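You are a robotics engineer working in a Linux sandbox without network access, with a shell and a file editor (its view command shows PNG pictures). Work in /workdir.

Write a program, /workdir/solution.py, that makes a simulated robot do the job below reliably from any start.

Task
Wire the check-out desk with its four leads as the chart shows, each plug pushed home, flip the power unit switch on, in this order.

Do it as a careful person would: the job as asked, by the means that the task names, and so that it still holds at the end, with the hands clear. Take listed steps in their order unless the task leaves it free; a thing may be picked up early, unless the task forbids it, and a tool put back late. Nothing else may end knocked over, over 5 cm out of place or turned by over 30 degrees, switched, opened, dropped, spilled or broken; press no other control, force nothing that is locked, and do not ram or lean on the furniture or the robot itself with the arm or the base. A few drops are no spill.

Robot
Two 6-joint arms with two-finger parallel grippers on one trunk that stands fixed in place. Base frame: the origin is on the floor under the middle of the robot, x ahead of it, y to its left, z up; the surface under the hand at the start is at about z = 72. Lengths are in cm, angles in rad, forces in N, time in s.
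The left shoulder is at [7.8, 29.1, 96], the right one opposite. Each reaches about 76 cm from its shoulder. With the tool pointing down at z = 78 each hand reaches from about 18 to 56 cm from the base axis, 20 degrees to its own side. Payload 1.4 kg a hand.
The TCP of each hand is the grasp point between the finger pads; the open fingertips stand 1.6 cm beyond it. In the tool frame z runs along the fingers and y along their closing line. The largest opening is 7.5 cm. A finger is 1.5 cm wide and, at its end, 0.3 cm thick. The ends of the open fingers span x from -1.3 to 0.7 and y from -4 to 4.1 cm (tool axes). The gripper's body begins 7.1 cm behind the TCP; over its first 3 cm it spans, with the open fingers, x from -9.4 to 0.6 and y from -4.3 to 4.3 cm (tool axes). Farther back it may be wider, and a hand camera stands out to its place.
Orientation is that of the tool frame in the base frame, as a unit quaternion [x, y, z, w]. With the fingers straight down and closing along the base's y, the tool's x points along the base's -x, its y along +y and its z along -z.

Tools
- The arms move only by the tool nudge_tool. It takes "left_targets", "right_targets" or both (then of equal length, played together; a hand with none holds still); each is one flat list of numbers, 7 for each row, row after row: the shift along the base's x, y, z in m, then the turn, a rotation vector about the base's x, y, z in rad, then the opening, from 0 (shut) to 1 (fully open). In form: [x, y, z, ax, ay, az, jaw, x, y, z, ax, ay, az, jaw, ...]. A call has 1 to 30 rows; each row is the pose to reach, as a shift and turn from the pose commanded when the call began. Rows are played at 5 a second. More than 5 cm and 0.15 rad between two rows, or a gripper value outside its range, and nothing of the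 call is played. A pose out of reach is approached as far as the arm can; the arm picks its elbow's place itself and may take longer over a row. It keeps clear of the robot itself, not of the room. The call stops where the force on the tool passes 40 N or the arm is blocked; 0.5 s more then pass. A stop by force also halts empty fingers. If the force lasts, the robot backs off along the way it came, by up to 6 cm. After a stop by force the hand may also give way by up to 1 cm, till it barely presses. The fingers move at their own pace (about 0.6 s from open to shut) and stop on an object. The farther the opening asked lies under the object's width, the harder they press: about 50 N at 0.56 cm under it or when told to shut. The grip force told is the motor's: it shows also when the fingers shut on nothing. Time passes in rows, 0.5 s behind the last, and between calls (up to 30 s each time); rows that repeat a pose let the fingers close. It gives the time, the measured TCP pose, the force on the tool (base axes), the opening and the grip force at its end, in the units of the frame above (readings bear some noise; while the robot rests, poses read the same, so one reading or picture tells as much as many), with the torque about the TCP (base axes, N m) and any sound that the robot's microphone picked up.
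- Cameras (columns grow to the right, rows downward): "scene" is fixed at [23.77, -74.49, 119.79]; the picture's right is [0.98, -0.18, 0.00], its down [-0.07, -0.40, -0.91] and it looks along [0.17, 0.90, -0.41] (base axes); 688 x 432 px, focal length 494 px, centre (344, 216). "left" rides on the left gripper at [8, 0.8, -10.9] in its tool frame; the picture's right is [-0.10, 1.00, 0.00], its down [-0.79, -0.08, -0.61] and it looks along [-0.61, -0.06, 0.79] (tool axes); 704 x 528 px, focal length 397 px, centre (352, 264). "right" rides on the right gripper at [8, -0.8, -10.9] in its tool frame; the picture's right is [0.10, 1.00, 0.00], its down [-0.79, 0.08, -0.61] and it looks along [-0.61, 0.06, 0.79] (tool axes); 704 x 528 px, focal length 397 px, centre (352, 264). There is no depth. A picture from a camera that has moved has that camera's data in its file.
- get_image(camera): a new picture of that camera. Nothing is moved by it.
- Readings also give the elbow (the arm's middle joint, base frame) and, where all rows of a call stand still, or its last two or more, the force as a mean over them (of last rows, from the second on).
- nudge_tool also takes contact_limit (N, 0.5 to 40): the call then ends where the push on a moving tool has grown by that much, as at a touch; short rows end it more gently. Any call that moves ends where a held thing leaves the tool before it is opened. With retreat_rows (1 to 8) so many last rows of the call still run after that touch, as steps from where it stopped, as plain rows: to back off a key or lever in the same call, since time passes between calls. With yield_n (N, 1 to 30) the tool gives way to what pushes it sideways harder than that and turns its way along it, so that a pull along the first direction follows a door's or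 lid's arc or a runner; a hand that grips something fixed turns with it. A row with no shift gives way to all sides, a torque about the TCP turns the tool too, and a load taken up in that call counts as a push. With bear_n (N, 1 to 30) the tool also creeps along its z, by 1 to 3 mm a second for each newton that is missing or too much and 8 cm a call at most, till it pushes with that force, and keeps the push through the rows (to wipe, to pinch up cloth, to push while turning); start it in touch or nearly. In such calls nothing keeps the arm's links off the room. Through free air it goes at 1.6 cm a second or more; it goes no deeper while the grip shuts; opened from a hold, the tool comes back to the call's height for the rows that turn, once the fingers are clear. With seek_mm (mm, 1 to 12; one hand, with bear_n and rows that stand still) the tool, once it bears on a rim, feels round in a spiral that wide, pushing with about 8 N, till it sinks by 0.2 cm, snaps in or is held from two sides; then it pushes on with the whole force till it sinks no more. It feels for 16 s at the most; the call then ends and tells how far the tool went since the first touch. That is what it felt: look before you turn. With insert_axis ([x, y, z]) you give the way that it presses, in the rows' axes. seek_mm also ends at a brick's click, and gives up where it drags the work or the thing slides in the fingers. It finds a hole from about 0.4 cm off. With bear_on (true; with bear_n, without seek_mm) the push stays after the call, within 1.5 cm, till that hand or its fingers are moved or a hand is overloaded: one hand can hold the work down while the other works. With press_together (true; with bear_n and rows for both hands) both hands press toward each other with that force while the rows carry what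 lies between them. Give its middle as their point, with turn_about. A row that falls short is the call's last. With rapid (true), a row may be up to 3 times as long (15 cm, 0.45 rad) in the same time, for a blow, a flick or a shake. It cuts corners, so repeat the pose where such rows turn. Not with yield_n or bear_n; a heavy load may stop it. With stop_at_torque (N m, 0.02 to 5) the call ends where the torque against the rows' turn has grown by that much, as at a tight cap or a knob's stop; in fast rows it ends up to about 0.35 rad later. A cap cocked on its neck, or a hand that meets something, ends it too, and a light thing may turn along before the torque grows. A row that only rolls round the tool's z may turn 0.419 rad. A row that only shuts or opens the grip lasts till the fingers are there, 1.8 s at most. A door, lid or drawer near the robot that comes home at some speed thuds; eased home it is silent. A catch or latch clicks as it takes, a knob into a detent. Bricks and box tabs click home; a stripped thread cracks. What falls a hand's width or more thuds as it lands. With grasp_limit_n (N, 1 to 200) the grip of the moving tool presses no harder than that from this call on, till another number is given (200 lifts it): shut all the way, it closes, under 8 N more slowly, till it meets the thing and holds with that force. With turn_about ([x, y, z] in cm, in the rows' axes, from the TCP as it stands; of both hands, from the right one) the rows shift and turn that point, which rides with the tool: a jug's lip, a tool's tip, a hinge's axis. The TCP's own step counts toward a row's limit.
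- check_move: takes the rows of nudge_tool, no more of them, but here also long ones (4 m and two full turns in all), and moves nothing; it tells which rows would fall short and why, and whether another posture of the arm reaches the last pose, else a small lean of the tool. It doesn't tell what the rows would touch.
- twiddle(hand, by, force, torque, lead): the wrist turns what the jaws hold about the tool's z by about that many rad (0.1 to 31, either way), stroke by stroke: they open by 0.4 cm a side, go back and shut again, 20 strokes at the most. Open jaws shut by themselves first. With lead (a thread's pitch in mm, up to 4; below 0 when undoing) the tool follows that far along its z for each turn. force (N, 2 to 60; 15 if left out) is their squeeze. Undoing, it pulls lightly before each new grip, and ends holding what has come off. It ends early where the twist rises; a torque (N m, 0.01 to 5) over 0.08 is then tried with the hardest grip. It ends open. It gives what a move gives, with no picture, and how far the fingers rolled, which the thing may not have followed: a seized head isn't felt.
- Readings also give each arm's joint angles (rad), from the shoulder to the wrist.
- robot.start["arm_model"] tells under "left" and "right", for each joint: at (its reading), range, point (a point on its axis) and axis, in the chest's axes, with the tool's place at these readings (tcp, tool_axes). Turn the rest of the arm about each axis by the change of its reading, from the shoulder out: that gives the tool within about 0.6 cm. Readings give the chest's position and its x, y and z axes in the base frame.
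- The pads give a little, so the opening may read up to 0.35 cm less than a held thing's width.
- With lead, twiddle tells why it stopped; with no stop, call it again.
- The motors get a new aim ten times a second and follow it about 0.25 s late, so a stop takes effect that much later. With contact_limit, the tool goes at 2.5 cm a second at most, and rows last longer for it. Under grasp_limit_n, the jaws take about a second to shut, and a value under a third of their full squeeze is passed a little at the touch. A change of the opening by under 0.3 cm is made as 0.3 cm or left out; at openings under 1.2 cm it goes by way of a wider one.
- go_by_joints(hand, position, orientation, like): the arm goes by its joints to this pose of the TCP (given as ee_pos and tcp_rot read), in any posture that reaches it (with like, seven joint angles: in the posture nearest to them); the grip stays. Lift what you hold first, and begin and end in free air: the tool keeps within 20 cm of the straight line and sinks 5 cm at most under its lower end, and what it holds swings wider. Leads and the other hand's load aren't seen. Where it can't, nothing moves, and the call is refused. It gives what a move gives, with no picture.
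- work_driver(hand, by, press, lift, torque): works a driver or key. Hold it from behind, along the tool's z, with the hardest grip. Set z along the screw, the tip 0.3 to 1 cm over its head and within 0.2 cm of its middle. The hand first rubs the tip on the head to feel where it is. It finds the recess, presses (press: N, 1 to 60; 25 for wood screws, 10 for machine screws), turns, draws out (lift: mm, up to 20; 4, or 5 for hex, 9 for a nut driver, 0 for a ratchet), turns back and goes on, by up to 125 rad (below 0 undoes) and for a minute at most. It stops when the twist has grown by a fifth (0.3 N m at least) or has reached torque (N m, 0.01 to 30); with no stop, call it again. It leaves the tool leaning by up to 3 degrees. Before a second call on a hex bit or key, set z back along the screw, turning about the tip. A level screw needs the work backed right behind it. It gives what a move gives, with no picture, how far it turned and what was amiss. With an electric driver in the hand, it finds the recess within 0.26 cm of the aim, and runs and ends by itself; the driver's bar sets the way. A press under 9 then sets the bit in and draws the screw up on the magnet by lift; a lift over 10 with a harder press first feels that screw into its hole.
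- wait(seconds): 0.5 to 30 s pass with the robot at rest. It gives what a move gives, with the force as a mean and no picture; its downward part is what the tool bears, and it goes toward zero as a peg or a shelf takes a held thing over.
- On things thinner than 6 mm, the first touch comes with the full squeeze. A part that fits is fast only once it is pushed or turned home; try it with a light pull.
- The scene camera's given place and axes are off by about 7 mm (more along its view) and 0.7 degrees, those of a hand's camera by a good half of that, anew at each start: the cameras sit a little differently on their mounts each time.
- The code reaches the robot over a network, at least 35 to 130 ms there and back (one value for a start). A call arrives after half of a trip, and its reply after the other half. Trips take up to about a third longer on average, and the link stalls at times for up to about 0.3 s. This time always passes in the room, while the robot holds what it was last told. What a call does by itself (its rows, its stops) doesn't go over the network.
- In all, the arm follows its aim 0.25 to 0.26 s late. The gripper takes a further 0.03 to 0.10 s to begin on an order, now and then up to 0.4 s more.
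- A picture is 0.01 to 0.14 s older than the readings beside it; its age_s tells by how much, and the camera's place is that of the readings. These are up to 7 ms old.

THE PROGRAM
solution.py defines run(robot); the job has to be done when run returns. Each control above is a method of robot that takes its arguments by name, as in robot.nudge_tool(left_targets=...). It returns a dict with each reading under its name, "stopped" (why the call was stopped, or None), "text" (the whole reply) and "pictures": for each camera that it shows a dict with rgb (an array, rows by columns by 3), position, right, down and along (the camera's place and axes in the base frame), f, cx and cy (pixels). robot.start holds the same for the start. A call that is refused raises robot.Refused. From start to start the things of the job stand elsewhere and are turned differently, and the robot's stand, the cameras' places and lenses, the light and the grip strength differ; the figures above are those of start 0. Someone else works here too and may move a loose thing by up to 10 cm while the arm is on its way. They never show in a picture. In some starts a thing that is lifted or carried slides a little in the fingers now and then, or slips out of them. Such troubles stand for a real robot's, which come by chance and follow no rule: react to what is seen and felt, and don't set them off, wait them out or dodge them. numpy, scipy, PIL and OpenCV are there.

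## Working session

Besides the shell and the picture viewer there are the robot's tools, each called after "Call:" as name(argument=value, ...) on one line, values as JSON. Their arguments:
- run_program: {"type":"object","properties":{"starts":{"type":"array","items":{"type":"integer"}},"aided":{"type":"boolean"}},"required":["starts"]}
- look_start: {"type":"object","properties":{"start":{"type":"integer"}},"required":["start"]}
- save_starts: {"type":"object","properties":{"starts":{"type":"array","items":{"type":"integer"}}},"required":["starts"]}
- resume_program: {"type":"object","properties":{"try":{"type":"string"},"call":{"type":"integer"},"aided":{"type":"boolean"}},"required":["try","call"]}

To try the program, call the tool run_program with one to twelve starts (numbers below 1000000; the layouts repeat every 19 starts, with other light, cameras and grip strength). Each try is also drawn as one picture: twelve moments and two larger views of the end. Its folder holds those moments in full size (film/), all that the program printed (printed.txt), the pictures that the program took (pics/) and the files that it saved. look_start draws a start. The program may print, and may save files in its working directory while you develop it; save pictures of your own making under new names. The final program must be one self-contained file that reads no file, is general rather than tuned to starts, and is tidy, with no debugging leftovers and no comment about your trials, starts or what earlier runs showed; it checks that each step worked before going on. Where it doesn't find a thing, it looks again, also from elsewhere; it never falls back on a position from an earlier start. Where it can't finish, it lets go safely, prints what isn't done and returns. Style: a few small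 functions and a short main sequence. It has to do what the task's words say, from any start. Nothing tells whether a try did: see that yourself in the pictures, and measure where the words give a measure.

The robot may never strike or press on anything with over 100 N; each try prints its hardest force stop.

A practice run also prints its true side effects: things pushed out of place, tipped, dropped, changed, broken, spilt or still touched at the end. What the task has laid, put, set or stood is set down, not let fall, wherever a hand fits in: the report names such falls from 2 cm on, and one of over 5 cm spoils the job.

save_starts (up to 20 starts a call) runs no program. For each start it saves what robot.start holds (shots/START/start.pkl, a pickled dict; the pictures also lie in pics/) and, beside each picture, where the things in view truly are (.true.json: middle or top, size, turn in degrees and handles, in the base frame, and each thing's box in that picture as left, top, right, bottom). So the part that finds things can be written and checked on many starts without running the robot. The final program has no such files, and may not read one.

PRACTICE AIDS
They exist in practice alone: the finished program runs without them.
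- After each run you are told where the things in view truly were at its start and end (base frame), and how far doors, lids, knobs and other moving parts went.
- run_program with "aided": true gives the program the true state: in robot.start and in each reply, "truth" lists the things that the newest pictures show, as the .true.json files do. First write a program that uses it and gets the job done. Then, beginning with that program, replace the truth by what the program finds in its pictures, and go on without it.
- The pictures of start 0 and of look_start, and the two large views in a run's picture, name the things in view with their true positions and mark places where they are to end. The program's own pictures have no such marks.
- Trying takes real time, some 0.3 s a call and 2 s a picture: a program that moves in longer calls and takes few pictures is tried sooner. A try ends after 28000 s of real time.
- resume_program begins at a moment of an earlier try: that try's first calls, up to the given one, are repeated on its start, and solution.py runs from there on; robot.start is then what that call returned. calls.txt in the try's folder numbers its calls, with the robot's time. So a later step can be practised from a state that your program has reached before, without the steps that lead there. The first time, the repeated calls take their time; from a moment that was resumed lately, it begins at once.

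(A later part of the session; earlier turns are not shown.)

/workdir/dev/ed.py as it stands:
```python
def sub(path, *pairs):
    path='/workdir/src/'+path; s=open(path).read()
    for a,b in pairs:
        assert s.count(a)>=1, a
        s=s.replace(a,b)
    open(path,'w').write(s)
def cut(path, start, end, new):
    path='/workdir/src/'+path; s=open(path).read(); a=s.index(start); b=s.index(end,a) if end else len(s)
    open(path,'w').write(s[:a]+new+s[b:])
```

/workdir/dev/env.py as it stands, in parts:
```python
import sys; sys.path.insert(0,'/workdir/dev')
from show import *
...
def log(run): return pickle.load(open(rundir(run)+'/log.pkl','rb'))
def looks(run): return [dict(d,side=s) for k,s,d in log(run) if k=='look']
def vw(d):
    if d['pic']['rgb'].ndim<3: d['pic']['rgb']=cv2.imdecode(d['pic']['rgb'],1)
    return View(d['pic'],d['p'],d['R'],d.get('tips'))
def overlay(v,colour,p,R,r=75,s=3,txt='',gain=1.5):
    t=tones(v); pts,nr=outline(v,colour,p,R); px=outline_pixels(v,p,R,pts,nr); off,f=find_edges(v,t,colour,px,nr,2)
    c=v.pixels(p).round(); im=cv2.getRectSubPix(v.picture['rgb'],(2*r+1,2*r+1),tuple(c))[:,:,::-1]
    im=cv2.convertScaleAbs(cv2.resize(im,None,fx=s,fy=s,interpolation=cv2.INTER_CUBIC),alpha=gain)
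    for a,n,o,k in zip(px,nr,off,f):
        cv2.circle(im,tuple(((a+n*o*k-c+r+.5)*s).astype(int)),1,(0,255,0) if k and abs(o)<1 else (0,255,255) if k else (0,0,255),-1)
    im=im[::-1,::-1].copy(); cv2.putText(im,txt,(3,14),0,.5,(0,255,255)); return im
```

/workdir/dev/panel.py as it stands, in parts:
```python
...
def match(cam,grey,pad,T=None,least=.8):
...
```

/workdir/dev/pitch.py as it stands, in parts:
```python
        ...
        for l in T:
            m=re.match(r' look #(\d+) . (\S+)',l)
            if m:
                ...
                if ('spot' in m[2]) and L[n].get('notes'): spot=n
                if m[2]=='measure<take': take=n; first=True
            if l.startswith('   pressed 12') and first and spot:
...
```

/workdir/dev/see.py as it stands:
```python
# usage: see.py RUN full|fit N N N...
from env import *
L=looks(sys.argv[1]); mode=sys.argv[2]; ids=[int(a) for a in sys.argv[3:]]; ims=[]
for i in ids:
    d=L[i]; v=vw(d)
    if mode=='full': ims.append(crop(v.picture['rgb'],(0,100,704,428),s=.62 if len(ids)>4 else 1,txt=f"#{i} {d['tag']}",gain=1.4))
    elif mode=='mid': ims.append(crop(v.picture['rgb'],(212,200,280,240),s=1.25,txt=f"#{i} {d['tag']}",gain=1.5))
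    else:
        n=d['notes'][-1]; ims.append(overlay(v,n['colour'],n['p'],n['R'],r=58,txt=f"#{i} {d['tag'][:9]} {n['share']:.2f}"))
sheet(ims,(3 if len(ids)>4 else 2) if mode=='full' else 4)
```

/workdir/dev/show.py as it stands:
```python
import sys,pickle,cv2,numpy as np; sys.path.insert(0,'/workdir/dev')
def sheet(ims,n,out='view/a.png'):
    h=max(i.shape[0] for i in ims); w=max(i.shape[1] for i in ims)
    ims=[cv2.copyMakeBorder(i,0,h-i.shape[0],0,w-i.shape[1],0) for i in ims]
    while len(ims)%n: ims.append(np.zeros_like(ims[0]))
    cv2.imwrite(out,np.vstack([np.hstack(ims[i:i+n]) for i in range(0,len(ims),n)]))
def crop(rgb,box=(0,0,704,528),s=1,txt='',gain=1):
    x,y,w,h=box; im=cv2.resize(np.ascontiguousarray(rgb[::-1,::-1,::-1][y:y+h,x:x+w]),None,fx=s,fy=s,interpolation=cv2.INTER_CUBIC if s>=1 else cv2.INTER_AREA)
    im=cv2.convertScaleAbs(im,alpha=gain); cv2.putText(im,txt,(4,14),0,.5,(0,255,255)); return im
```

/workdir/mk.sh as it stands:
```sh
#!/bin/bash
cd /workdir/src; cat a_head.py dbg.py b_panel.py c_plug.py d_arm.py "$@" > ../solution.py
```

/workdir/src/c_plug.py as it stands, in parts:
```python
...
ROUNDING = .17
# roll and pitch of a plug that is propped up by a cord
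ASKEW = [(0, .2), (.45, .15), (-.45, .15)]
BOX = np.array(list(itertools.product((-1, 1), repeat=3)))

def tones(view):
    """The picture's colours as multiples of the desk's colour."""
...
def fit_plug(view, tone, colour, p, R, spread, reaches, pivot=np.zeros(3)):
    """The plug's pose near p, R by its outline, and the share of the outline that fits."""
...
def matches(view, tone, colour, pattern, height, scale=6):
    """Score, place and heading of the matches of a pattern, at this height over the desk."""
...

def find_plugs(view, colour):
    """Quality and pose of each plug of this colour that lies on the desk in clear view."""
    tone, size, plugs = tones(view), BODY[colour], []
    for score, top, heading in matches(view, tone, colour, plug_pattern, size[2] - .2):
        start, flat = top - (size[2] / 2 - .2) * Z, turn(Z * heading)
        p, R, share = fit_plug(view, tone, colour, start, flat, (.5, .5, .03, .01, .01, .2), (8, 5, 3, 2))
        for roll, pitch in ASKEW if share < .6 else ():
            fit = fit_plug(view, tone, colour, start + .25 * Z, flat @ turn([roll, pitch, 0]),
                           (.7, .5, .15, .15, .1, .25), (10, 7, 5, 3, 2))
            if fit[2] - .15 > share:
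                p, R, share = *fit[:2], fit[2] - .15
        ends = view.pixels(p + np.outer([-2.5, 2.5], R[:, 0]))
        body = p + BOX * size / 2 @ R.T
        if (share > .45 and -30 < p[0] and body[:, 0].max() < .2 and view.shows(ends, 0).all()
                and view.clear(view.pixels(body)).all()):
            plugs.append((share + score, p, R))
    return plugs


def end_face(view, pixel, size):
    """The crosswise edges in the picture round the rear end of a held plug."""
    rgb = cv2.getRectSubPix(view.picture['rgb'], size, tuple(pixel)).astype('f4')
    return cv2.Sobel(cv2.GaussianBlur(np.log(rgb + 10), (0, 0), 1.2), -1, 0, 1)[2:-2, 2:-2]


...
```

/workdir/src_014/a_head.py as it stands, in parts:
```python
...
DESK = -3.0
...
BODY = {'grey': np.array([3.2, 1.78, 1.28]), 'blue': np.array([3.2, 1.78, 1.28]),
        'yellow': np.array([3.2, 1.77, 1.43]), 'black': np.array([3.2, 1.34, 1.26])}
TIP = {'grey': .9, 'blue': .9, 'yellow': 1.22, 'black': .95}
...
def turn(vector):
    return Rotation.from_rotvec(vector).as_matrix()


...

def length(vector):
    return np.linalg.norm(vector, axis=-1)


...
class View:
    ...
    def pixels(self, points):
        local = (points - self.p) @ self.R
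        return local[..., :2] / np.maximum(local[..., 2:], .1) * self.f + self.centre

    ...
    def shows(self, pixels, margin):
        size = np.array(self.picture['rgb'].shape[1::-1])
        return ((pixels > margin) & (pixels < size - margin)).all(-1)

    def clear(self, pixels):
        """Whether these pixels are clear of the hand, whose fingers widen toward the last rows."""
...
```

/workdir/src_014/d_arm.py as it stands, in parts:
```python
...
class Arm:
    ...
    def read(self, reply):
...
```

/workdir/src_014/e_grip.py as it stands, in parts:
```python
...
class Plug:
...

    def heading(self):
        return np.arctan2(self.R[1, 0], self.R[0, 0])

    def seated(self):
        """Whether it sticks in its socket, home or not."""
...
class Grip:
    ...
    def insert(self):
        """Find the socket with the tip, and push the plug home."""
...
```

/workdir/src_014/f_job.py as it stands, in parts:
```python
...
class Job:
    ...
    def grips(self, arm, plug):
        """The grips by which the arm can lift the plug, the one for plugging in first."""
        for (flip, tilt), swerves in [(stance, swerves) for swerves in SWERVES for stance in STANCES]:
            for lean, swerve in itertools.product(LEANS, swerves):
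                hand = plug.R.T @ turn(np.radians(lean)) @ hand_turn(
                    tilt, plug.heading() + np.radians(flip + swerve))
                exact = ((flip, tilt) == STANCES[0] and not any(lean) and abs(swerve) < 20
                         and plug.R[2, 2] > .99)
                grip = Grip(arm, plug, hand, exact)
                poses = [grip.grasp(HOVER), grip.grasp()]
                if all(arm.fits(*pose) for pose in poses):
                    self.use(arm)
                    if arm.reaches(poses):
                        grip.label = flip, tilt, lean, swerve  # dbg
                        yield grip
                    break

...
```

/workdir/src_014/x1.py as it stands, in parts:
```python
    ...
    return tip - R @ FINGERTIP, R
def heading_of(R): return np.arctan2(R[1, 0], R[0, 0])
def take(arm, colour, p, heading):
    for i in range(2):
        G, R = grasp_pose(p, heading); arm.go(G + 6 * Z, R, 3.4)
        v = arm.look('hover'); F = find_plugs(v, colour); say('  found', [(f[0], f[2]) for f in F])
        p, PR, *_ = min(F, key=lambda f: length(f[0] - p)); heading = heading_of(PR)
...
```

```bash
cd /workdir && f(){ awk "/look #$2 /{p=1} /look #$3 /{p=0} p" runs/014_start$1/log.txt | sed 's/; the commanded pose.*//; s/  */ /g' | cut -c1-190; }; f 22 213 219; rm -f view/a.png; python3 dev/see.py 014_start22 full 213 215 217 218
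```

```text
 look #213 l hover<spot 22 tcp [-1.32 -2.62 5.17] surprise [ 0.13 -0.12 -0.1 ]
 spot [-2.86 -0.18 -1.85] 1.48 [-1.85 44. ] 13; 1.40 [-2.72 -0.01] 29; 1.19 [-3.77 43.51] -12;
l 616.0 at [-1.17 -2.32 4.99] e [-0.81 3.44 4.37 -2.09 -0.57 -0.8 ] F [ 2.4 -4.4 12.9] gap 4.06 
 look #214 l descend<take 21 tcp [-1.37 -2.67 5.13] surprise [-0.14 -0.24 0.11]
l 617.4 at [-1.35 -2.57 5.02] e [-1.63 5.07 4.04 -2.19 -2.34 -1.09] F [ 1.2 -6.8 17.3] gap 4.06 
 look #215 l descend<take 21 tcp [-1.38 -2.66 5.12] surprise [ 0.04 -0.01 0.08]
l 618.7 at [-1.3 -2.51 5.06] e [-2.16 6.12 4.89 -2.52 -2.78 -0.89] F [-2.7 -4.6 20.9] gap 4.06 
 look #216 l descend<take 21 tcp [-1.36 -2.64 5.11] surprise [ 0. -0.04 0.02]
l 620.5 at [-1.43 -2.36 4.87] e [-2.47 9.19 4.47 -3.49 -2.83 -0.44] F [-3.4 -6.4 27.3] gap 4.06 
 look #217 l descend<take 21 tcp [-1.36 -2.62 5.1 ] surprise [ 0.13 -0.14 0.23]
l 622.3 at [-1.12 -2.74 5.5 ] e [0. 0. 0. 0. 0. 0.] F [-1.9 1. 2.7] gap 4.1 !! stopped in row 4 (left hand): the arm was blocked (hand on something outside)
TROUBLE stopped in row 4 (left hand): the arm was blocked (hand on something outside)
l 623.8 at [-1.01 -2.64 5.33] e [-1.28 2.68 1.91 -1.1 -1.46 -0.15] F [ 2.1 -5.9 11.9] gap 2.98 
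l 625.8 at [-1.07 -2.58 5.5 ] e [-0.85 -0.76 -1.13 2.69 -0.13 -0.37] F [ 2.8 -5.2 0.9] gap 3.01 
l 627.2 at [-1.92 -1.51 9.24] e [ 0.39 0.3 -6.35 3.68 0.83 -0.27] F [ 0.8 0. -2.8] gap 2.98 
l 631.7 at [-12.36 28.66 11.07] e [-0.03 -0.97 -2.03 2.69 -1.75 -0.22] F [-0.9 0.3 -1.8] gap 2.98 
r 633.6 at [-11.47 -35.06 13.19] e [ 0.21 0.46 -0.09 -0.92 0.73 0.74] F [ 0.8 -0.9 1.9] gap 3.01 
 plan left (0, 30, array([0., 0., 0.]), -40) from [-0.66 -1.87 -2.36] 55 to [-5. 2.8 -2.36]
l 637.0 at [-2.85 -0.63 0.65] e [0. 0. 0. 0. 0. 0.] F [ 4. -3.7 -1.5] gap 4.48 !! stopped in row 13 (left hand): the force on the tool passed its limit at 40 N (the readings are from after t
TROUBLE stopped in row 13 (left hand): the force on the tool passed its limit at 40 N (the readings are from after the stop)
l 641.5 at [-13.06 27.85 12.66] e [ 0.51 -0.99 0.01 -0.17 -0.16 -0.15] F [-0.8 0. -2.3] gap 4.48 
r 643.4 at [-10.81 -34.9 14.1 ] e [ 0.08 -0.91 -0.73 -0.97 0.06 0.9 ] F [-0.9 0.1 -2.9] gap 3.01 
 plan left (0, 30, array([0., 0., 0.]), -40) from [-0.66 -1.87 -2.36] 55 to [-5. 2.8 -2.36]
l 647.1 at [-2.37 -1.76 2.46] e [ 0.64 2.99 -1.66 -1.55 0.94 1.59] F [-6.4 4.8 6.3] gap 4.48 
 look #218 l hover<spot 19 tcp [-2.67 -1.11 2.06] surprise [-0.27 0.66 -0.39]
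 spot [-0.66 -1.87 -2.36] 1.64 [-4.59 2.12] 51;
 plan left (0, 30, array([0., 0., 0.]), 0) from [-4.59 2.12 -2.37] 51 to [-1.6 2.8 0. ]
l 649.8 at [-4.8 1.14 4.3 ] e [ 0.67 -0.73 -1.52 1.14 0.91 1.34] F [-0.4 1.4 -2.6] gap 3.17 
```

View /workdir/view/a.png

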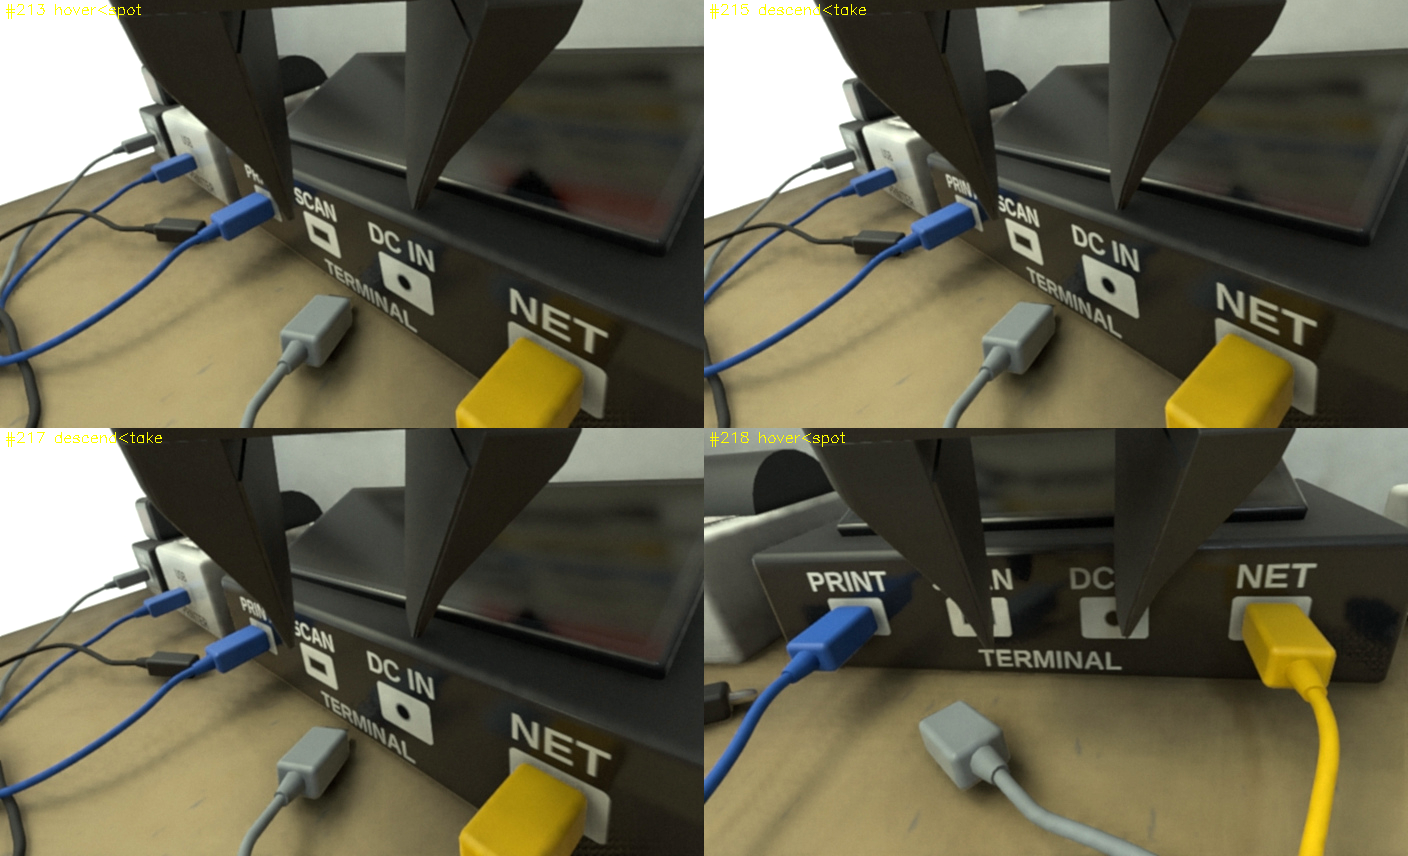

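```bash
cd /workdir && grep -B3 'look #213 ' runs/014_start22/log.txt | cut -c1-170; cat > /tmp/v.py <<'EOF'
import sys; sys.path.insert(0,'dev')
from env import *
L=looks('014_start22')
HAND = np.r_[BOX * [5, 4.3, 1.5] + [-4.4, 0, -8.6]]
for i in (213,217,218):
    p,R=L[i]['tool']; print(i,p,'\n',R); print('tips',L[i]['tips']); print((p+HAND@R.T)[1::2])
EOF
python3 /tmp/v.py; ls runs/014_start22/film; grep -n "size\|terminal" -i shots/0/pics/000_scene.true.json | head
```

```text
r 610.0 at [-11.19 -34.96  14.38] e [ 0.28 -0.31 -0.96 -0.09  0.14  0.02] F [-2.8 -0.6 -1.7] gap 3.01 
  plan left (0, 15, array([18.,  0.,  0.]), 25) from [-2.86 -0.18 -1.85] 29 to [-5.    2.8  -2.36]
l 613.6 at [-1.41 -2.42  5.25] e [0.13 1.37 0.07 1.31 1.   0.52] F [-4.5  4.1  2.7] gap 4.1 
 look #213 l hover<spot 22 tcp [-1.32 -2.62  5.17] surprise [ 0.13 -0.12 -0.1 ]
213 [-1.32 -2.62  5.17] 
 [[-0.55 -0.81  0.2 ]
 [-0.67  0.57  0.47]
 [-0.49  0.13 -0.86]]
tips [[-3.02 -1.13  3.8 ]
 [ 0.32 -3.46  3.28]]
[[ 5.94 -2.07 15.37]
 [-1.05  2.81 16.46]
 [ 0.46 -8.82 10.43]
 [-6.53 -3.93 11.52]]
217 [-1.36 -2.62  5.1 ] 
 [[-0.55 -0.8   0.23]
 [-0.65  0.59  0.48]
 [-0.52  0.11 -0.85]]
tips [[-2.96 -1.08  3.7 ]
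 [ 0.3  -3.46  3.25]]
[[ 5.61 -2.37 15.53]
 [-1.3   2.66 16.48]
 [ 0.12 -8.92 10.33]
 [-6.79 -3.89 11.28]]
218 [-2.67 -1.11  2.06] 
 [[-0.86 -0.25  0.44]
 [-0.2   0.97  0.15]
 [-0.47  0.04 -0.88]]
tips [[-3.05  1.17  0.49]
 [-1.95 -3.17  0.33]]
[[ 3.35 -4.43 12.55]
 [ 1.23  3.9  12.87]
 [-5.27 -6.44  7.9 ]
 [-7.39  1.89  8.22]]
00_0s.png
01_49s.png
02_88s.png
03_145s.png
04_232s.png
05_363s.png
06_500s.png
07_685s.png
08_845s.png
09_1041s.png
10_1218s.png
11_1429s.png
1:{"time_s": 0.0, "things": [{"name": "grey lead", "centre": [27.1, -11.0, 72.2], "corners": [[35.4, 7.3, 72.6], [22.8, 3.8, 72.2], [26.7, -26.4, 72.2], [39.8, -26.5, 72.6]], "top_z": 72.6, "box": [244, 264, 387, 411]}, {"name": "grey plug", "centre": [37.8, 7.6, 72.6], "size": [1.8, 1.3, 5.1], "yaw": -83.0, "tilt": 90, "foot_top_z": [72.0, 73.3], "box": [316, 257, 343, 269]}, {"name": "grey plug", "centre": [42.1, -26.1, 72.6], "size": [1.8, 1.3, 5.1], "yaw": -83.0, "tilt": 90, "foot_top_z": [72.0, 73.3], "box": [385, 374, 423, 394]}, {"name": "blue lead", "centre": [35.5, 21.9, 72.3], "corners": [[40.6, 31.8, 72.6], [34.3, 29.9, 72.2], [35.6, 14.4, 72.2], [42.8, 13.4, 72.6]], "top_z": 72.7, "box": [290, 212, 348, 252]}, {"name": "blue plug", "centre": [42.9, 32.1, 72.6], "size": [1.8, 1.3, 5.1], "yaw": -83.0, "tilt": 90, "foot_top_z": [72.0, 73.3], "box": [323, 207, 344, 215]}, {"name": "blue plug", "centre": [45.1, 13.7, 72.6], "size": [1.8, 1.3, 5.1], "yaw": -83.0, "tilt": 90, "foot_top_z": [72.0, 73.3], "box": [348, 240, 372, 251]}, {"name": "yellow lead", "centre": [30.4, -14.8, 72.3], "corners": [[33.1, -4.2, 72.7], [26.3, -9.0, 72.2], [31.0, -21.7, 72.2], [39.3, -21.1, 72.7]], "top_z": 72.7, "box": [272, 299, 373, 377]}, {"name": "yellow plug", "centre": [35.5, -3.3, 72.7], "size": [1.8, 1.5, 5.5],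 "yaw": -70.0, "tilt": 90, "foot_top_z": [72.0, 73.5], "box": [311, 287, 342, 303]}, {"name": "yellow plug", "centre": [41.7, -20.3, 72.7], "size": [1.8, 1.5, 5.5], "yaw": -70.0, "tilt": 90, "foot_top_z": [72.0, 73.5], "box": [372, 345, 406, 366]}, {"name": "black lead", "centre": [27.4, 31.6, 72.2], "corners": [[28.6, 46.7, 72.2], [21.6, 17.2, 72.2], [33.7, 12.3, 72.6], [41.8, 45.8, 72.6]], "top_z": 72.6, "box": [237, 190, 319, 256]}, {"name": "black plug", "centre": [44.1, 45.3, 72.6], "size": [1.4, 1.3, 5.2], "yaw": -104.0, "tilt": 90, "foot_top_z": [72.0, 73.3], "box": [319, 188, 339, 194]}, {"name": "black plug", "centre": [36.0, 11.8, 72.6], "size": [1.4, 1.3, 5.2], "yaw": -104.0, "tilt": 90, "foot_top_z": [72.0, 73.3], "box": [303, 249, 329, 258]}, {"name": "power unit switch", "centre": [53.5, -27.5, 78.3], "moves": "turns", "axis": [0.0, 1.0, 0.0], "pivot": [53.5, -27.5, 78.1], "now": -14.0, "shut_open": [-14.0, 14.0], "box": [477, 334, 511, 356]}]}
```

```bash
cd /workdir && cat > /tmp/v.py <<'EOF'
import sys,glob; sys.path.insert(0,'dev')
from env import *
M=[]
for r in sorted(glob.glob('runs/01[234]*')):
    if r.endswith('013_start3'): continue
    G=log(r[5:]+'/'); n=0
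    for a,b in zip(G,G[1:]):
        n+=a[0]=='look'
        if a[0]=='go' and b[0]=='move' and a[2]['free']:
            m=np.degrees(abs(a[2]['want']-b[2]['q'])); M.append((m[:3].max(),m[3:].max(),r[5:],n,np.degrees(abs(a[2]['sag'])[:3].max())))
A=np.array([m[:2] for m in M]); print(len(A),np.percentile(A,[50,90,99,99.9],axis=0))
for m in sorted(M,reverse=True)[:24]: print(np.round(m[:2],1),m[2:4],round(m[4],1),end='; ')
print(np.percentile([m[4] for m in M],[50,90,99,99.9]))
EOF
python3 /tmp/v.py; rm -f view/a.png; python3 dev/see.py 014_start25 mid 240 241 244 246 247 250 284 298
```

```text
7064 [[0.32 0.29]
 [0.77 0.67]
 [1.75 1.42]
 [3.   4.37]]
[7.2 3.7] ('014_start22', 218) 2.6; [6.1 0.5] ('014_start22', 218) 2.6; [5.5 5.4] ('014_start22', 218) 2.7; [5.1 1.1] ('014_start22', 217) 2.0; [4.3 1.5] ('014_start22', 214) 0.2; [4.1 4.4] ('014_start22', 218) 2.0; [3.1 1.8] ('014_start22', 431) 1.1; [3.  1.3] ('014_start22', 215) 0.7; [2.9 0.8] ('014_start22', 216) 1.4; [2.7 2.6] ('014_start22', 455) 0.6; [2.7 1.3] ('013_start5', 255) 0.8; [2.6 1.1] ('014_start22', 406) 0.5; [2.6 1.9] ('014_start22', 288) 1.2; [2.5 1.7] ('014_start22', 218) 2.0; [2.5 1.1] ('012_start15', 294) 0.4; [2.4 0.7] ('014_start22', 349) 0.9; [2.3 2.1] ('012_start17', 168) 0.2; [2.3 1.1] ('014_start32', 205) 0.3; [2.3 0.9] ('013_start10', 178) 0.2; [2.3 1. ] ('013_start8', 168) 0.2; [2.3 0.8] ('013_start2', 153) 0.2; [2.2 0.4] ('013_start1', 203) 0.3; [2.2 1.3] ('014_start32', 142) 0.1; [2.2 0.4] ('012_start4', 97) 0.5; [0.32 0.68 1.2  1.96]
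```

View /workdir/view/a.png

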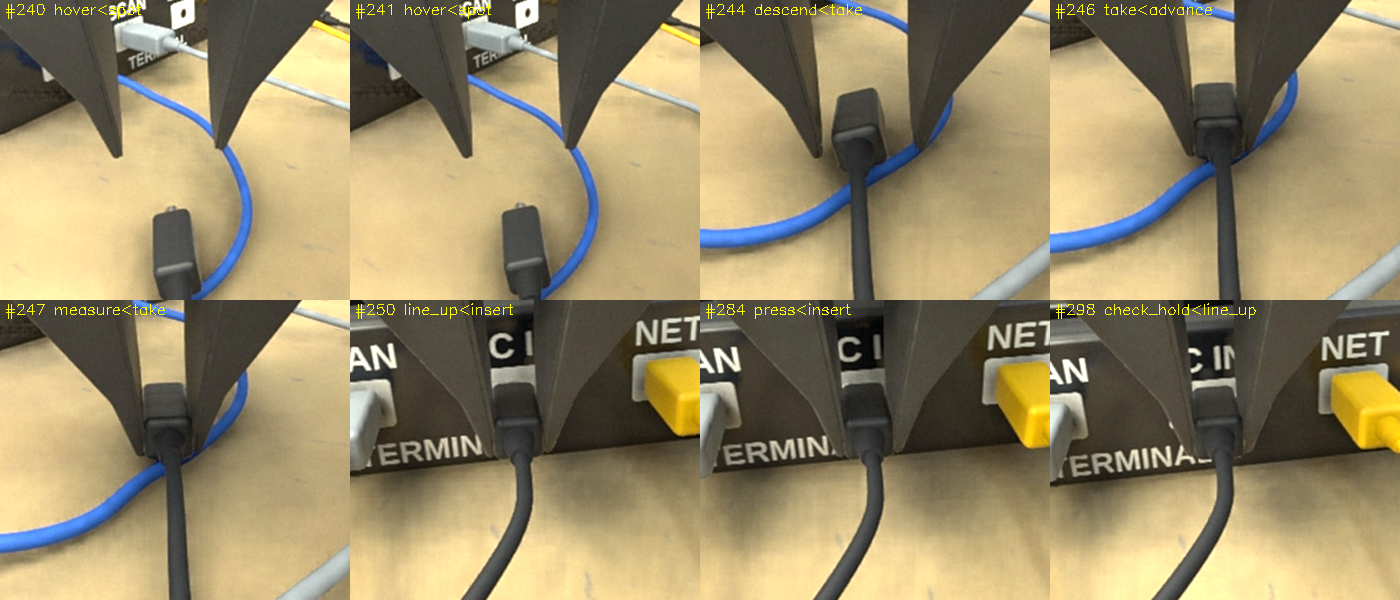

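```bash
cd /workdir && f(){ awk "/look #$2 /{p=1} /look #$3 /{p=0} p" runs/014_start$1/log.txt | sed 's/; the commanded pose.*//; s/  */ /g' | cut -c1-150; }; f 25 239 258 | grep -v '^ look'; echo ...; f 25 282 288
```

```text
 spot [-13.39 14.88 -2.36] 1.80 [-13.32 14.49] -46;
 plan left (0, 30, array([0., 0., 0.]), 0) from [-13.32 14.49 -2.4 ] -46 to [-1.6 -2.8 0. ]
l 689.5 at [-14.24 15.34 3.87] e [ 0.18 -0.77 0.26 -0.52 0.34 0.72] F [ 4.7 0.2 -2.2] gap 2.7 
 spot [-13.32 14.49 -2.4 ] 1.91 [-13.41 14.64] -47;
l 692.7 at [-10.62 27.95 14.74] e [-0.22 0.48 -0.57 0.69 0.73 0.83] F [-3.7 -0.9 -0.8] gap 2.7 
 check r 2 [-14.28 14.72 -0.69] right hand would fall short: row 1, 2 (row 1: the arm would meet the robot's body; short by 3.1 cm and 0.035 rad; no c
r 694.0 at [-11.37 -34.95 13.58] e [-0.35 1.08 0.01 0.61 -0.3 -0.73] F [-1.3 0.8 0.9] gap 2.51 
 plan left (0, 30, array([0., 0., 0.]), 0) from [-13.41 14.64 -2.16] -47 to [-5. -2.8 -2.37]
l 696.7 at [-14.44 15.63 3.96] e [ 0.59 1.26 0.19 -0.96 -0.73 -0.31] F [0.5 0.2 2.6] gap 2.7 
 spot [-13.41 14.64 -2.16] 1.79 [-13.34 14.63] -46;
 plan left (0, 30, array([0., 0., 0.]), 0) from [-13.34 14.63 -2.36] -46 to [-1.6 -2.8 0. ]
l 698.4 at [-13.96 15.24 4.11] e [ 0.51 1.15 0.07 -0.52 0.87 0.63] F [0.8 1.7 3.3] gap 2.7 
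 spot [-13.34 14.63 -2.36] 1.71 [-13.33 14.61] -46;
l 700.2 at [-14.31 15.4 0.5 ] e [ 0.41 0.69 -0.25 -0.15 0.63 0.67] F [0.8 2. 3.7] gap 2.7 
l 701.7 at [-14.22 15.27 -0.77] e [ 0.33 0.37 0.03 -0.73 -0.6 0.52] F [-0.4 1.2 3.7] gap 2.7 
l 703.1 at [-13.96 15.22 -0.93] e [ 0.31 1.33 0.3 -1.87 -0.29 0.34] F [-2.3 2.5 11.7] gap 2.7 
 grasp miss [ 0.09 -0.05 0.22]
l 704.6 at [-13.87 15.04 -0.85] e [ 0.21 0.29 -0.4 0.08 0.81 -0.1 ] F [-3.3 1.2 6.6] gap 1.31 
 measure 0.04 [ 0.06 0.02 -0. ] [ 0.02 0. -0.01] offset [0.16 0. 1.54]
l 706.6 at [-13.93 15.19 2.77] e [ 0.58 -0.78 -1.18 1.18 0.84 0.66] F [ 0.2 0.5 -4.2] gap 1.31 
 strain 1.18
l 708.1 at [-12.85 11.44 3.04] e [ 0.23 0.81 -0.91 -0.75 0.61 0.82] F [-3.6 2.7 1.6] gap 1.31 
 strain 0.76
l 709.7 at [-12.06 7.95 2.77] e [ 0.12 0.48 -0.94 1.14 0.54 0.7 ] F [-2.9 3. 1. ] gap 1.31 
 strain 1.14
l 711.0 at [-11.08 4.17 3.16] e [-0.15 0.87 -0.56 0.41 0.5 0.42] F [-2.2 3.3 2.1] gap 1.31 
 strain 0.46
l 712.4 at [-10.14 0.81 3.06] e [ 0.1 1.03 -0.6 0.26 0.99 0.84] F [-2.9 3.9 1.5] gap 1.31 
 strain 0.94
l 713.9 at [-9.17 -2.71 2.89] e [ 0.11 0.97 -0.97 0.74 0.82 0.59] F [-3.1 6. 1.5] gap 1.31 
 strain 0.78
l 715.2 at [-5.76 -2.87 3.01] e [-0.53 1.13 -1.23 0.94 -0.78 -0.83] F [-3.5 3.5 1.4] gap 1.31 
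 strain 0.95
l 716.8 at [-5.02 -2.8 1.5 ] e [-0.6 0.87 -0.63 -1.12 -0.72 -0.78] F [-4.8 3.7 2.6] gap 1.31 
 slide 3 [0.16 0. 1.54]
l 718.2 at [-4.28 -2.67 1.58] e [-0.4 0.76 -0.67 0.66 -0.46 -0.61] F [-4.3 3. 1.4] gap 1.31 
 slide 3 [0.16 0. 1.54]
 line [-1.11 0.07 0.06] [ 0.63 0.84 -1.45]
l 719.9 at [-4.1 -2.6 1.47] e [-0.35 1.15 -0.98 0.32 -0.17 -0.31] F [-4.7 2.9 1.8] gap 1.31 
 line [-0.95 0.17 -0.06] [ 0.73 0.9 -1.34]
l 721.5 at [-3.96 -2.65 1.36] e [-0.23 0.99 -0.73 -0.35 0.28 -0.14] F [-6.4 4.3 1.3] gap 1.31 
 line [-0.82 0.08 -0.17] [ 0.71 1.3 -1.32]
l 723.4 at [-3.95 -2.68 1.4 ] e [-0.38 0.72 -0.85 -0.76 0.28 -0.13] F [-3.8 3.7 0.9] gap 1.31 
 line [-0.82 0.07 -0.17] [ 0.81 1.47 -1.29]
l 725.0 at [-3.96 -2.66 1.38] e [-0.48 0.46 -0.8 -1.22 0.27 -0.13] F [-6.7 4.7 0.1] gap 1.31 
 line [-0.82 0.07 -0.16] [ 0.97 1.72 -1.32]
l 726.7 at [-3.95 -2.69 1.35] e [-0.61 1.02 -1.11 -0.92 0.27 -0.09] F [-6.3 4.7 0.7] gap 1.31 
 line [-0.79 0.07 -0.17] [ 0.96 1.72 -1.3 ]
l 728.4 at [-3.92 -2.69 1.41] e [-0.75 0.74 -1.09 -1.15 0.27 -0.09] F [-6.5 4. 1.4] gap 1.31 
 line [-0.78 0.07 -0.16] [ 1.05 1.91 -1.3 ]
l 729.8 at [-3.9 -2.7 1.41] e [-0.86 0.96 -1.06 -1.38 0.32 -0.09] F [-7.5 4.5 2.4] gap 1.31 
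 line [-0.78 0.07 -0.16] [ 1.21 2.11 -1.29]
l 731.0 at [-3.87 -2.71 1.42] e [-0.95 1.01 -1.24 -1.23 0.39 -0.05] F [-7.2 3.6 2.5] gap 1.31 
 line [-0.76 0.07 -0.16] [ 1.22 2.28 -1.28]
l 732.5 at [-3.86 -2.72 1.44] e [-1.09 1.02 -1.34 -1.27 0.38 0.06] F [-7.8 4.1 2.3] gap 1.31 
...
 look #282 l line_up<insert 19 tcp [-3.79 -2.73 1.46] surprise [-0. 0.01 -0. ]
 line [-0.68 0.05 -0.13] [ 0.93 3.26 -0.83]
l 772.1 at [-3.79 -2.74 1.52] e [-1.48 1.55 -1.46 -1.85 1.29 0.27] F [-8.8 3.7 3.7] gap 1.31 
 look #283 l line_up<insert 19 tcp [-3.77 -2.73 1.49] surprise [-0.01 -0. 0.01]
l 777.2 at [-3.47 -2.69 1.66] e [-2.3 1.97 -2.07 -4.93 3.09 0.22] F [-12.5 3.4 5.6] gap 1.31 
 look #284 l press<insert 19 tcp [-3.59 -2.75 1.62] surprise [-0.1 -0.08 0.01]
 pressed 12 nose [-0.55 0.04 -0.1 ] [ 0.5 5.7 -0.4] None
l 779.2 at [-4.13 -3.18 1.76] e [ 0.17 -1.6 0.62 0.57 0.64 0.65] F [ 4.4 -4. -2.5] gap 1.31 
l 780.8 at [-5.18 -2.68 1.55] e [ 0.23 -1.88 0.81 -0.67 0.6 -0.66] F [ 4.1 -3.5 -2.3] gap 1.31 
 look #285 l check_hold<line_up 18 tcp [-4.9 -2.28 1.35] surprise [ 0.31 0.41 -0.15]
 slide 3 [-0. -0.01 1.81]
l 782.2 at [-4.46 -2.63 1.49] e [ 0.06 1.03 -0.95 0.7 -0.68 -0.39] F [-4.4 4.9 1.5] gap 1.31 
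 look #286 l check_hold<line_up 21 tcp [-4.44 -2.67 1.57] surprise [ 0.05 -0.07 0.15]
 slide 2 [-0. -0.01 1.81]
 line [-0.99 0.05 -0.02] [ 0.98 0.46 -1.46]
l 785.3 at [-3.85 -2.15 1.57] e [-0.63 1.06 -0.81 0.01 -0.47 -0.15] F [-4.6 3.3 2.4] gap 1.31 
 look #287 l line_up<insert 17 tcp [-4.02 -2.35 1.51] surprise [-0.18 -0.2 0.04]
 line [-0.57 0.42 -0.09] [ 1.17 0.69 -0.82]
l 788.0 at [-4.18 -2.64 1.46] e [ 0.28 1.08 -0.92 -0.77 -0.16 -0.03] F [-3.8 4.9 2. ] gap 1.31 
```

```bash
cd /workdir && cat > /tmp/e5.py <<'EOF'
import sys; sys.path.insert(0,'/workdir/dev')
from ed import *
cut('c_plug.py','def find_plugs(','def end_face(','''def fit_lying(view, tone, colour, p, heading):
    """Like fit_plug, for a plug that lies flat on the desk or is propped up by its cord."""
    p, flat, nose_down = np.r_[p[:2], DESK + BODY[colour][2] / 2], turn(Z * heading), turn(Y * .1)
    best = fit_plug(view, tone, colour, p, flat, (.5, .5, .03, .01, .01, .2), (8, 5, 3, 2))
    if best[2] < .93:
        edge = (BODY[colour] / 2 - ROUNDING) * [1, 0, -1]
        fit = fit_plug(view, tone, colour, best[0] + best[1] @ (edge - nose_down @ edge),
                       best[1] @ nose_down, (.5, .5, .04, .03, .15, .2), (9, 6, 3, 2), edge)
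        if fit[1][2, 0] < -.09 and fit[2] > best[2] + .03:
            best = fit
    for roll in ROLLS if best[2] < .6 else ():
        *pose, share = fit_plug(view, tone, colour, p + .25 * Z, flat @ turn([roll, .15, 0]),
                                (.7, .5, .15, .15, .1, .25), (10, 7, 5, 3, 2))
        if share - .15 > best[2]:
            best = *pose, share - .15
    p, R, share = best
    return p, turn(Z * heading_of(R)) @ turn(-Y * np.arcsin(R[2, 0])), share


def find_plugs(view, colour):
    """Quality and pose of each plug of this colour that lies on the desk in clear view."""
    tone, size, plugs = tones(view), BODY[colour], []
    for score, top, heading in matches(view, tone, colour, plug_pattern, size[2] - .2):
        p, R, share = fit_lying(view, tone, colour, top, heading)
        ends = view.pixels(p + np.outer([-2.5, 2.5], R[:, 0]))
        body = p + BOX * size / 2 @ R.T
        if (share > .45 and -30 < p[0] and p[1] < 39 and body[:, 0].max() < .2
                and view.shows(ends, 0).all() and view.clear(view.pixels(body)).all()):
            plugs.append((share + score, p, R))
    return plugs


''')
sub('c_plug.py',('''# roll and pitch of a plug that is propped up by a cord
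ASKEW = [(0, .2), (.45, .15), (-.45, .15)]
''','''ROLLS = (0, .45, -.45)
'''))
sub('a_head.py',('def length(vector):','''def heading_of(R):
    return np.arctan2(R[1, 0], R[0, 0])


def length(vector):'''))
sub('e_grip.py',('''    def heading(self):
        return np.arctan2(self.R[1, 0], self.R[0, 0])

''',''))
sub('f_job.py',('plug.heading()','heading_of(plug.R)'))
EOF
python3 /tmp/e5.py; cat > dev/hold.py <<'EOF'
import sys,glob,re,os; sys.path.insert(0,'dev')
from env import *
if not os.path.exists('/tmp/ho.pkl'):
    D=[]
    for r in sorted(glob.glob('runs/01[234]*')):
        L=looks(r[5:]+'/'); T=open(r+'/log.txt').read().split('\n'); n=-1; spot=None; take=None; step=None
        for l in T:
            m=re.match(r' look #(\d+) . (\S+)',l)
            if l.startswith('STEP'): step=' '.join(l.split()[1:-1])
            if m:
                n=int(m[1])
                if n>600: break
                if ('spot' in m[2]) and L[n].get('notes'): spot=n
                if m[2]=='measure<take': take=n
            if l.startswith('   pressed') and 'snap' in l and spot and take-spot<12:
                D.append((r[5:].replace('_start','/'),take,step,L[spot],L[take-2],L[take],L[n])); spot=None
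    pickle.dump(D,open('/tmp/ho.pkl','wb'))
D=pickle.load(open('/tmp/ho.pkl','rb'))
rows=[]
def nose(p,R,tool,end,c):
    tp,tR=tool; off=tR.T@(p-tp)*[1,0,1]; a=tR.T@R[:,0]*[1,0,1]; a/=length(a)
    q=end[0]+end[1]@(off+a*(1.6+TIP[c])); return q
for r,i,step,s,o,m,e in D:
    n=s['notes'][-1]; c=n['colour']; mn=m['notes'][-1]
    view=vw(s); a=fit_lying(view,tones(view),c,n['p'],heading_of(n['R']))
    view=vw(o); b=fit_lying(view,tones(view),c,a[0],heading_of(a[1]))
    view=vw(m); tp,tR=m['tool']; p0=tp+tR@(tR.T@(b[0]-tp)*[1,0,1]); ah=tR.T@b[1][:,0]*[1,0,1]; ah/=length(ah)
    d=fit_plug(view,tones(view),c,p0,tR@np.c_[ah,Y,np.cross(ah,Y)],(.2,.1,.04,.01,.02,.01),(6,4,2,2))
    used=(mn['p'],mn['R']) if mn['share']>.35 else (mn['p0'],mn['R0'])
    N=[nose(*x[:2],m['tool'],e['tool'],c)[[0,2]] for x in ((mn['p0'],mn['R0']),used,a,b,d if d[2]>.35 else b)]
    rows.append((r,i,c,np.r_[np.ravel(N),a[2],b[2],d[2],-np.degrees(np.arcsin([a[1][2,0],b[1][2,0]]))]))
print('      oldspot  used  newspot  open  open+measure | shares | pitches')
for c in BODY:
    A=np.array([x[3] for x in rows if x[2]==c]); med=np.median(A,0); print(c,len(A),'\n med',med,'\n std',A.std(0))
    for x in rows:
        if x[2]==c and (abs(x[3]-med)[[0,2,4,6,8]].max()>.25 or abs(x[3]-med)[[1,3,5,7,9]].max()>.13): print('   ',x[:2],np.r_[(x[3]-med)[:10],x[3][10:]])
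EOF
python3 dev/hold.py
```

```text
      oldspot  used  newspot  open  open+measure | shares | pitches
grey 41 
 med [ 0.9  -0.02  0.92 -0.04  0.9  -0.02  0.95 -0.06  0.94 -0.05  0.86  0.95  0.79  0.36  0.88] 
 std [0.03 0.04 0.04 0.05 0.04 0.04 0.04 0.05 0.05 0.05 0.07 0.07 0.08 0.92 0.32]
    ('013/2', 187) [-0.07 -0.22 -0.07 -0.25 -0.07 -0.23 -0.06 -0.25 -0.07 -0.25  0.91  1.    0.88  0.32  1.07]
blue 44 
 med [ 0.89 -0.03  0.95 -0.06  0.89 -0.03  0.94 -0.08  0.95 -0.07  1.    0.99  0.91  0.27  1.04] 
 std [0.04 0.04 0.04 0.02 0.04 0.04 0.05 0.04 0.04 0.02 0.01 0.04 0.05 0.28 0.34]
    ('013/3', 72) [ 0.02 -0.2   0.03 -0.06  0.03 -0.2   0.04 -0.15  0.05 -0.06  1.    0.95  0.92 -0.48 -0.71]
yellow 47 
 med [ 1.28 -0.03  1.36 -0.05  1.28 -0.04  1.34 -0.07  1.38 -0.05  0.9   0.9   0.8  -0.31  0.14] 
 std [0.07 0.05 0.05 0.03 0.07 0.05 0.07 0.04 0.06 0.04 0.07 0.08 0.06 0.25 0.31]
    ('013/12', 306) [ 0.23 -0.18  0.01  0.02  0.22 -0.18 -0.07  0.02 -0.13  0.08  0.89  0.71  0.7  -0.12 -1.42]
    ('013/3', 126) [-0.15 -0.13 -0.03 -0.17 -0.14 -0.14 -0.06 -0.16  0.02 -0.19  0.89  0.78  0.65 -0.52  0.05]
black 40 
 med [ 0.99 -0.04  1.04 -0.05  0.98 -0.04  1.03 -0.06  1.07 -0.07  0.95  0.83  0.39  0.27  0.47] 
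 std [0.07 0.03 0.07 0.04 0.06 0.02 0.07 0.04 0.07 0.03 0.05 0.1  0.06 1.58 1.43]
    ('014/22', 388) [0.24 0.15 0.19 0.16 0.19 0.01 0.1  0.03 0.06 0.04 0.88 0.85 0.28 7.38 8.06]
```

```bash
cd /workdir && cat > /tmp/v.py <<'EOF'
import sys; sys.path.insert(0,'dev')
from env import *
L=looks('014_start25'); ims=[]
p,h=np.array([-13.33,14.61,-2.37]),np.radians(-46)
for i in (242,243,244,245,246,247):
    v=vw(L[i]); a=fit_lying(v,tones(v),'black',p,h); tp,tR=L[i]['tool']
    print(i,L[i]['tag'],L[i]['support'],a[0],round(a[2],2),np.degrees([heading_of(a[1]),-np.arcsin(a[1][2,0])]),'offset',tR.T@(a[0]-tp))
    ims.append(overlay(v,'black',a[0],a[1],r=58,txt=str(i)))
sheet(ims,3)
EOF
rm -f view/a.png; python3 /tmp/v.py
```

```text
242 hover<spot 14 [-13.33  14.61  -2.36] 0.6 [-45.52  -0.14] offset [2.51 0.04 5.96]
243 descend<take 13 [-13.41  14.61  -2.15] 0.98 [-47.26   6.4 ] offset [ 0.2  -0.01  2.82]
244 descend<take 11 [-13.    14.46  -2.25] 0.63 [-50.12   3.62] offset [-0.6   0.18  1.96]
245 descend<take 15 [-13.26  15.07  -1.97] 0.14 [-40.42  -0.67] offset [0.   0.34 1.16]
246 take<advance 11 [-12.85  14.38  -2.37] 0.23 [-32.87  -0.07] offset [-0.27  0.33  1.8 ]
247 measure<take 11 [-12.79  14.34  -2.37] 0.24 [-32.06  -0.07] offset [-0.32  0.33  1.83]
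```

View /workdir/view/a.png

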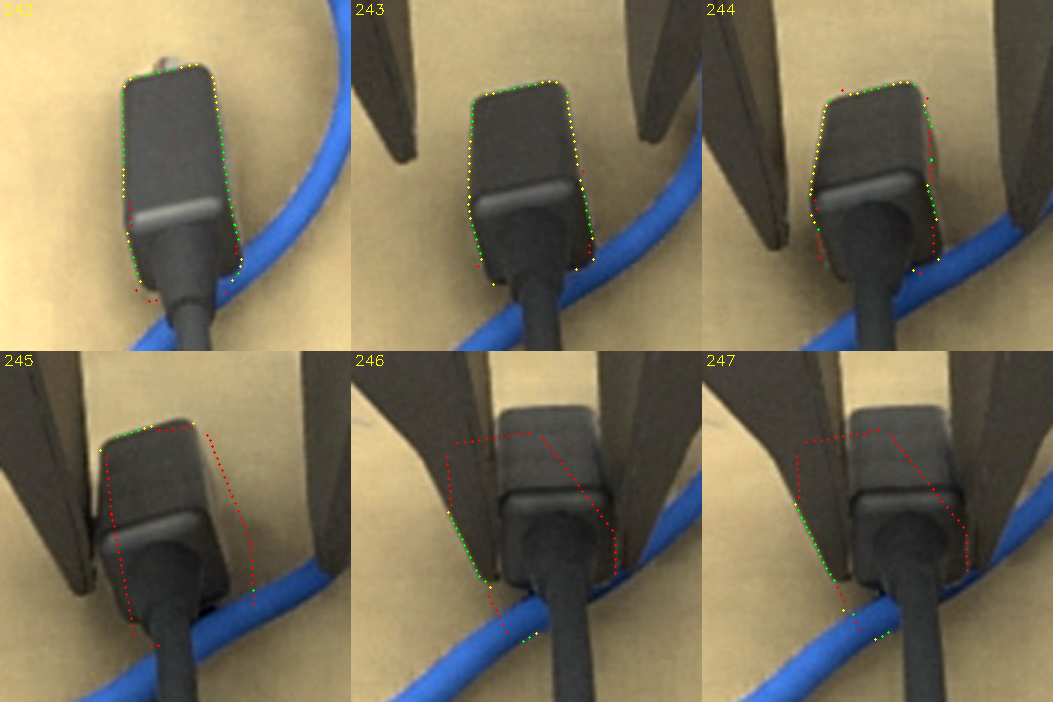

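```bash
cd /workdir && cat > dev/meas.py <<'EOF'
import sys,glob,re,os; sys.path.insert(0,'dev')
from env import *
if not os.path.exists('/tmp/me.pkl'):
    D=[]
    for r in sorted(glob.glob('runs/01[234]*')):
        D+=[(r[5:].replace('_start','/'),i,d) for i,d in enumerate(looks(r[5:]+'/')[:600]) if d['tag']=='measure<take']
    pickle.dump(D,open('/tmp/me.pkl','wb'))
D=pickle.load(open('/tmp/me.pkl','rb')); print(len(D))
for r,i,d in D:
    n=d['notes'][-1]; v=vw(d); t=tones(v); p,R=n['p0'],n['R0']
    F=[fit_plug(v,t,n['colour'],p+a*R[:,0],R,(.2,.1,.04,.01,.02,.01),(6,4,2,2)) for a in (0,.6,-.6)]
    s=np.array([f[2] for f in F]); x=np.array([(f[0]-p)@R[:,0] for f in F])
    k=(s+[.05,0,0]).argmax()
    if k and abs(x[k]-x[0])>.1 or s[0]<.25: print(r,i,n['colour'],s,x)
EOF
python3 dev/meas.py
```

```text
360
012/15 151 black [0.59 0.64 0.31] [ 0.49  0.59 -0.39]
012/17 145 black [0.28 0.34 0.09] [ 0.14  0.43 -0.74]
012/4 234 black [0.25 0.23 0.13] [ 0.24  0.33 -0.67]
014/22 142 black [0.3  0.38 0.19] [ 0.19  0.37 -0.45]
014/22 207 black [0.24 0.26 0.11] [ 0.06  0.16 -0.51]
014/22 330 black [0.12 0.09 0.08] [ 0.08  0.56 -0.62]
014/22 355 black [0.24 0.25 0.  ] [ 0.1   0.36 -0.6 ]
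014/25 247 black [0.01 0.06 0.06] [-0.    0.48 -0.6 ]
014/31 121 black [0.19 0.47 0.16] [-0.17  0.5  -0.65]
014/32 190 grey [0.54 0.49 0.66] [ 0.13  0.2  -0.06]
```

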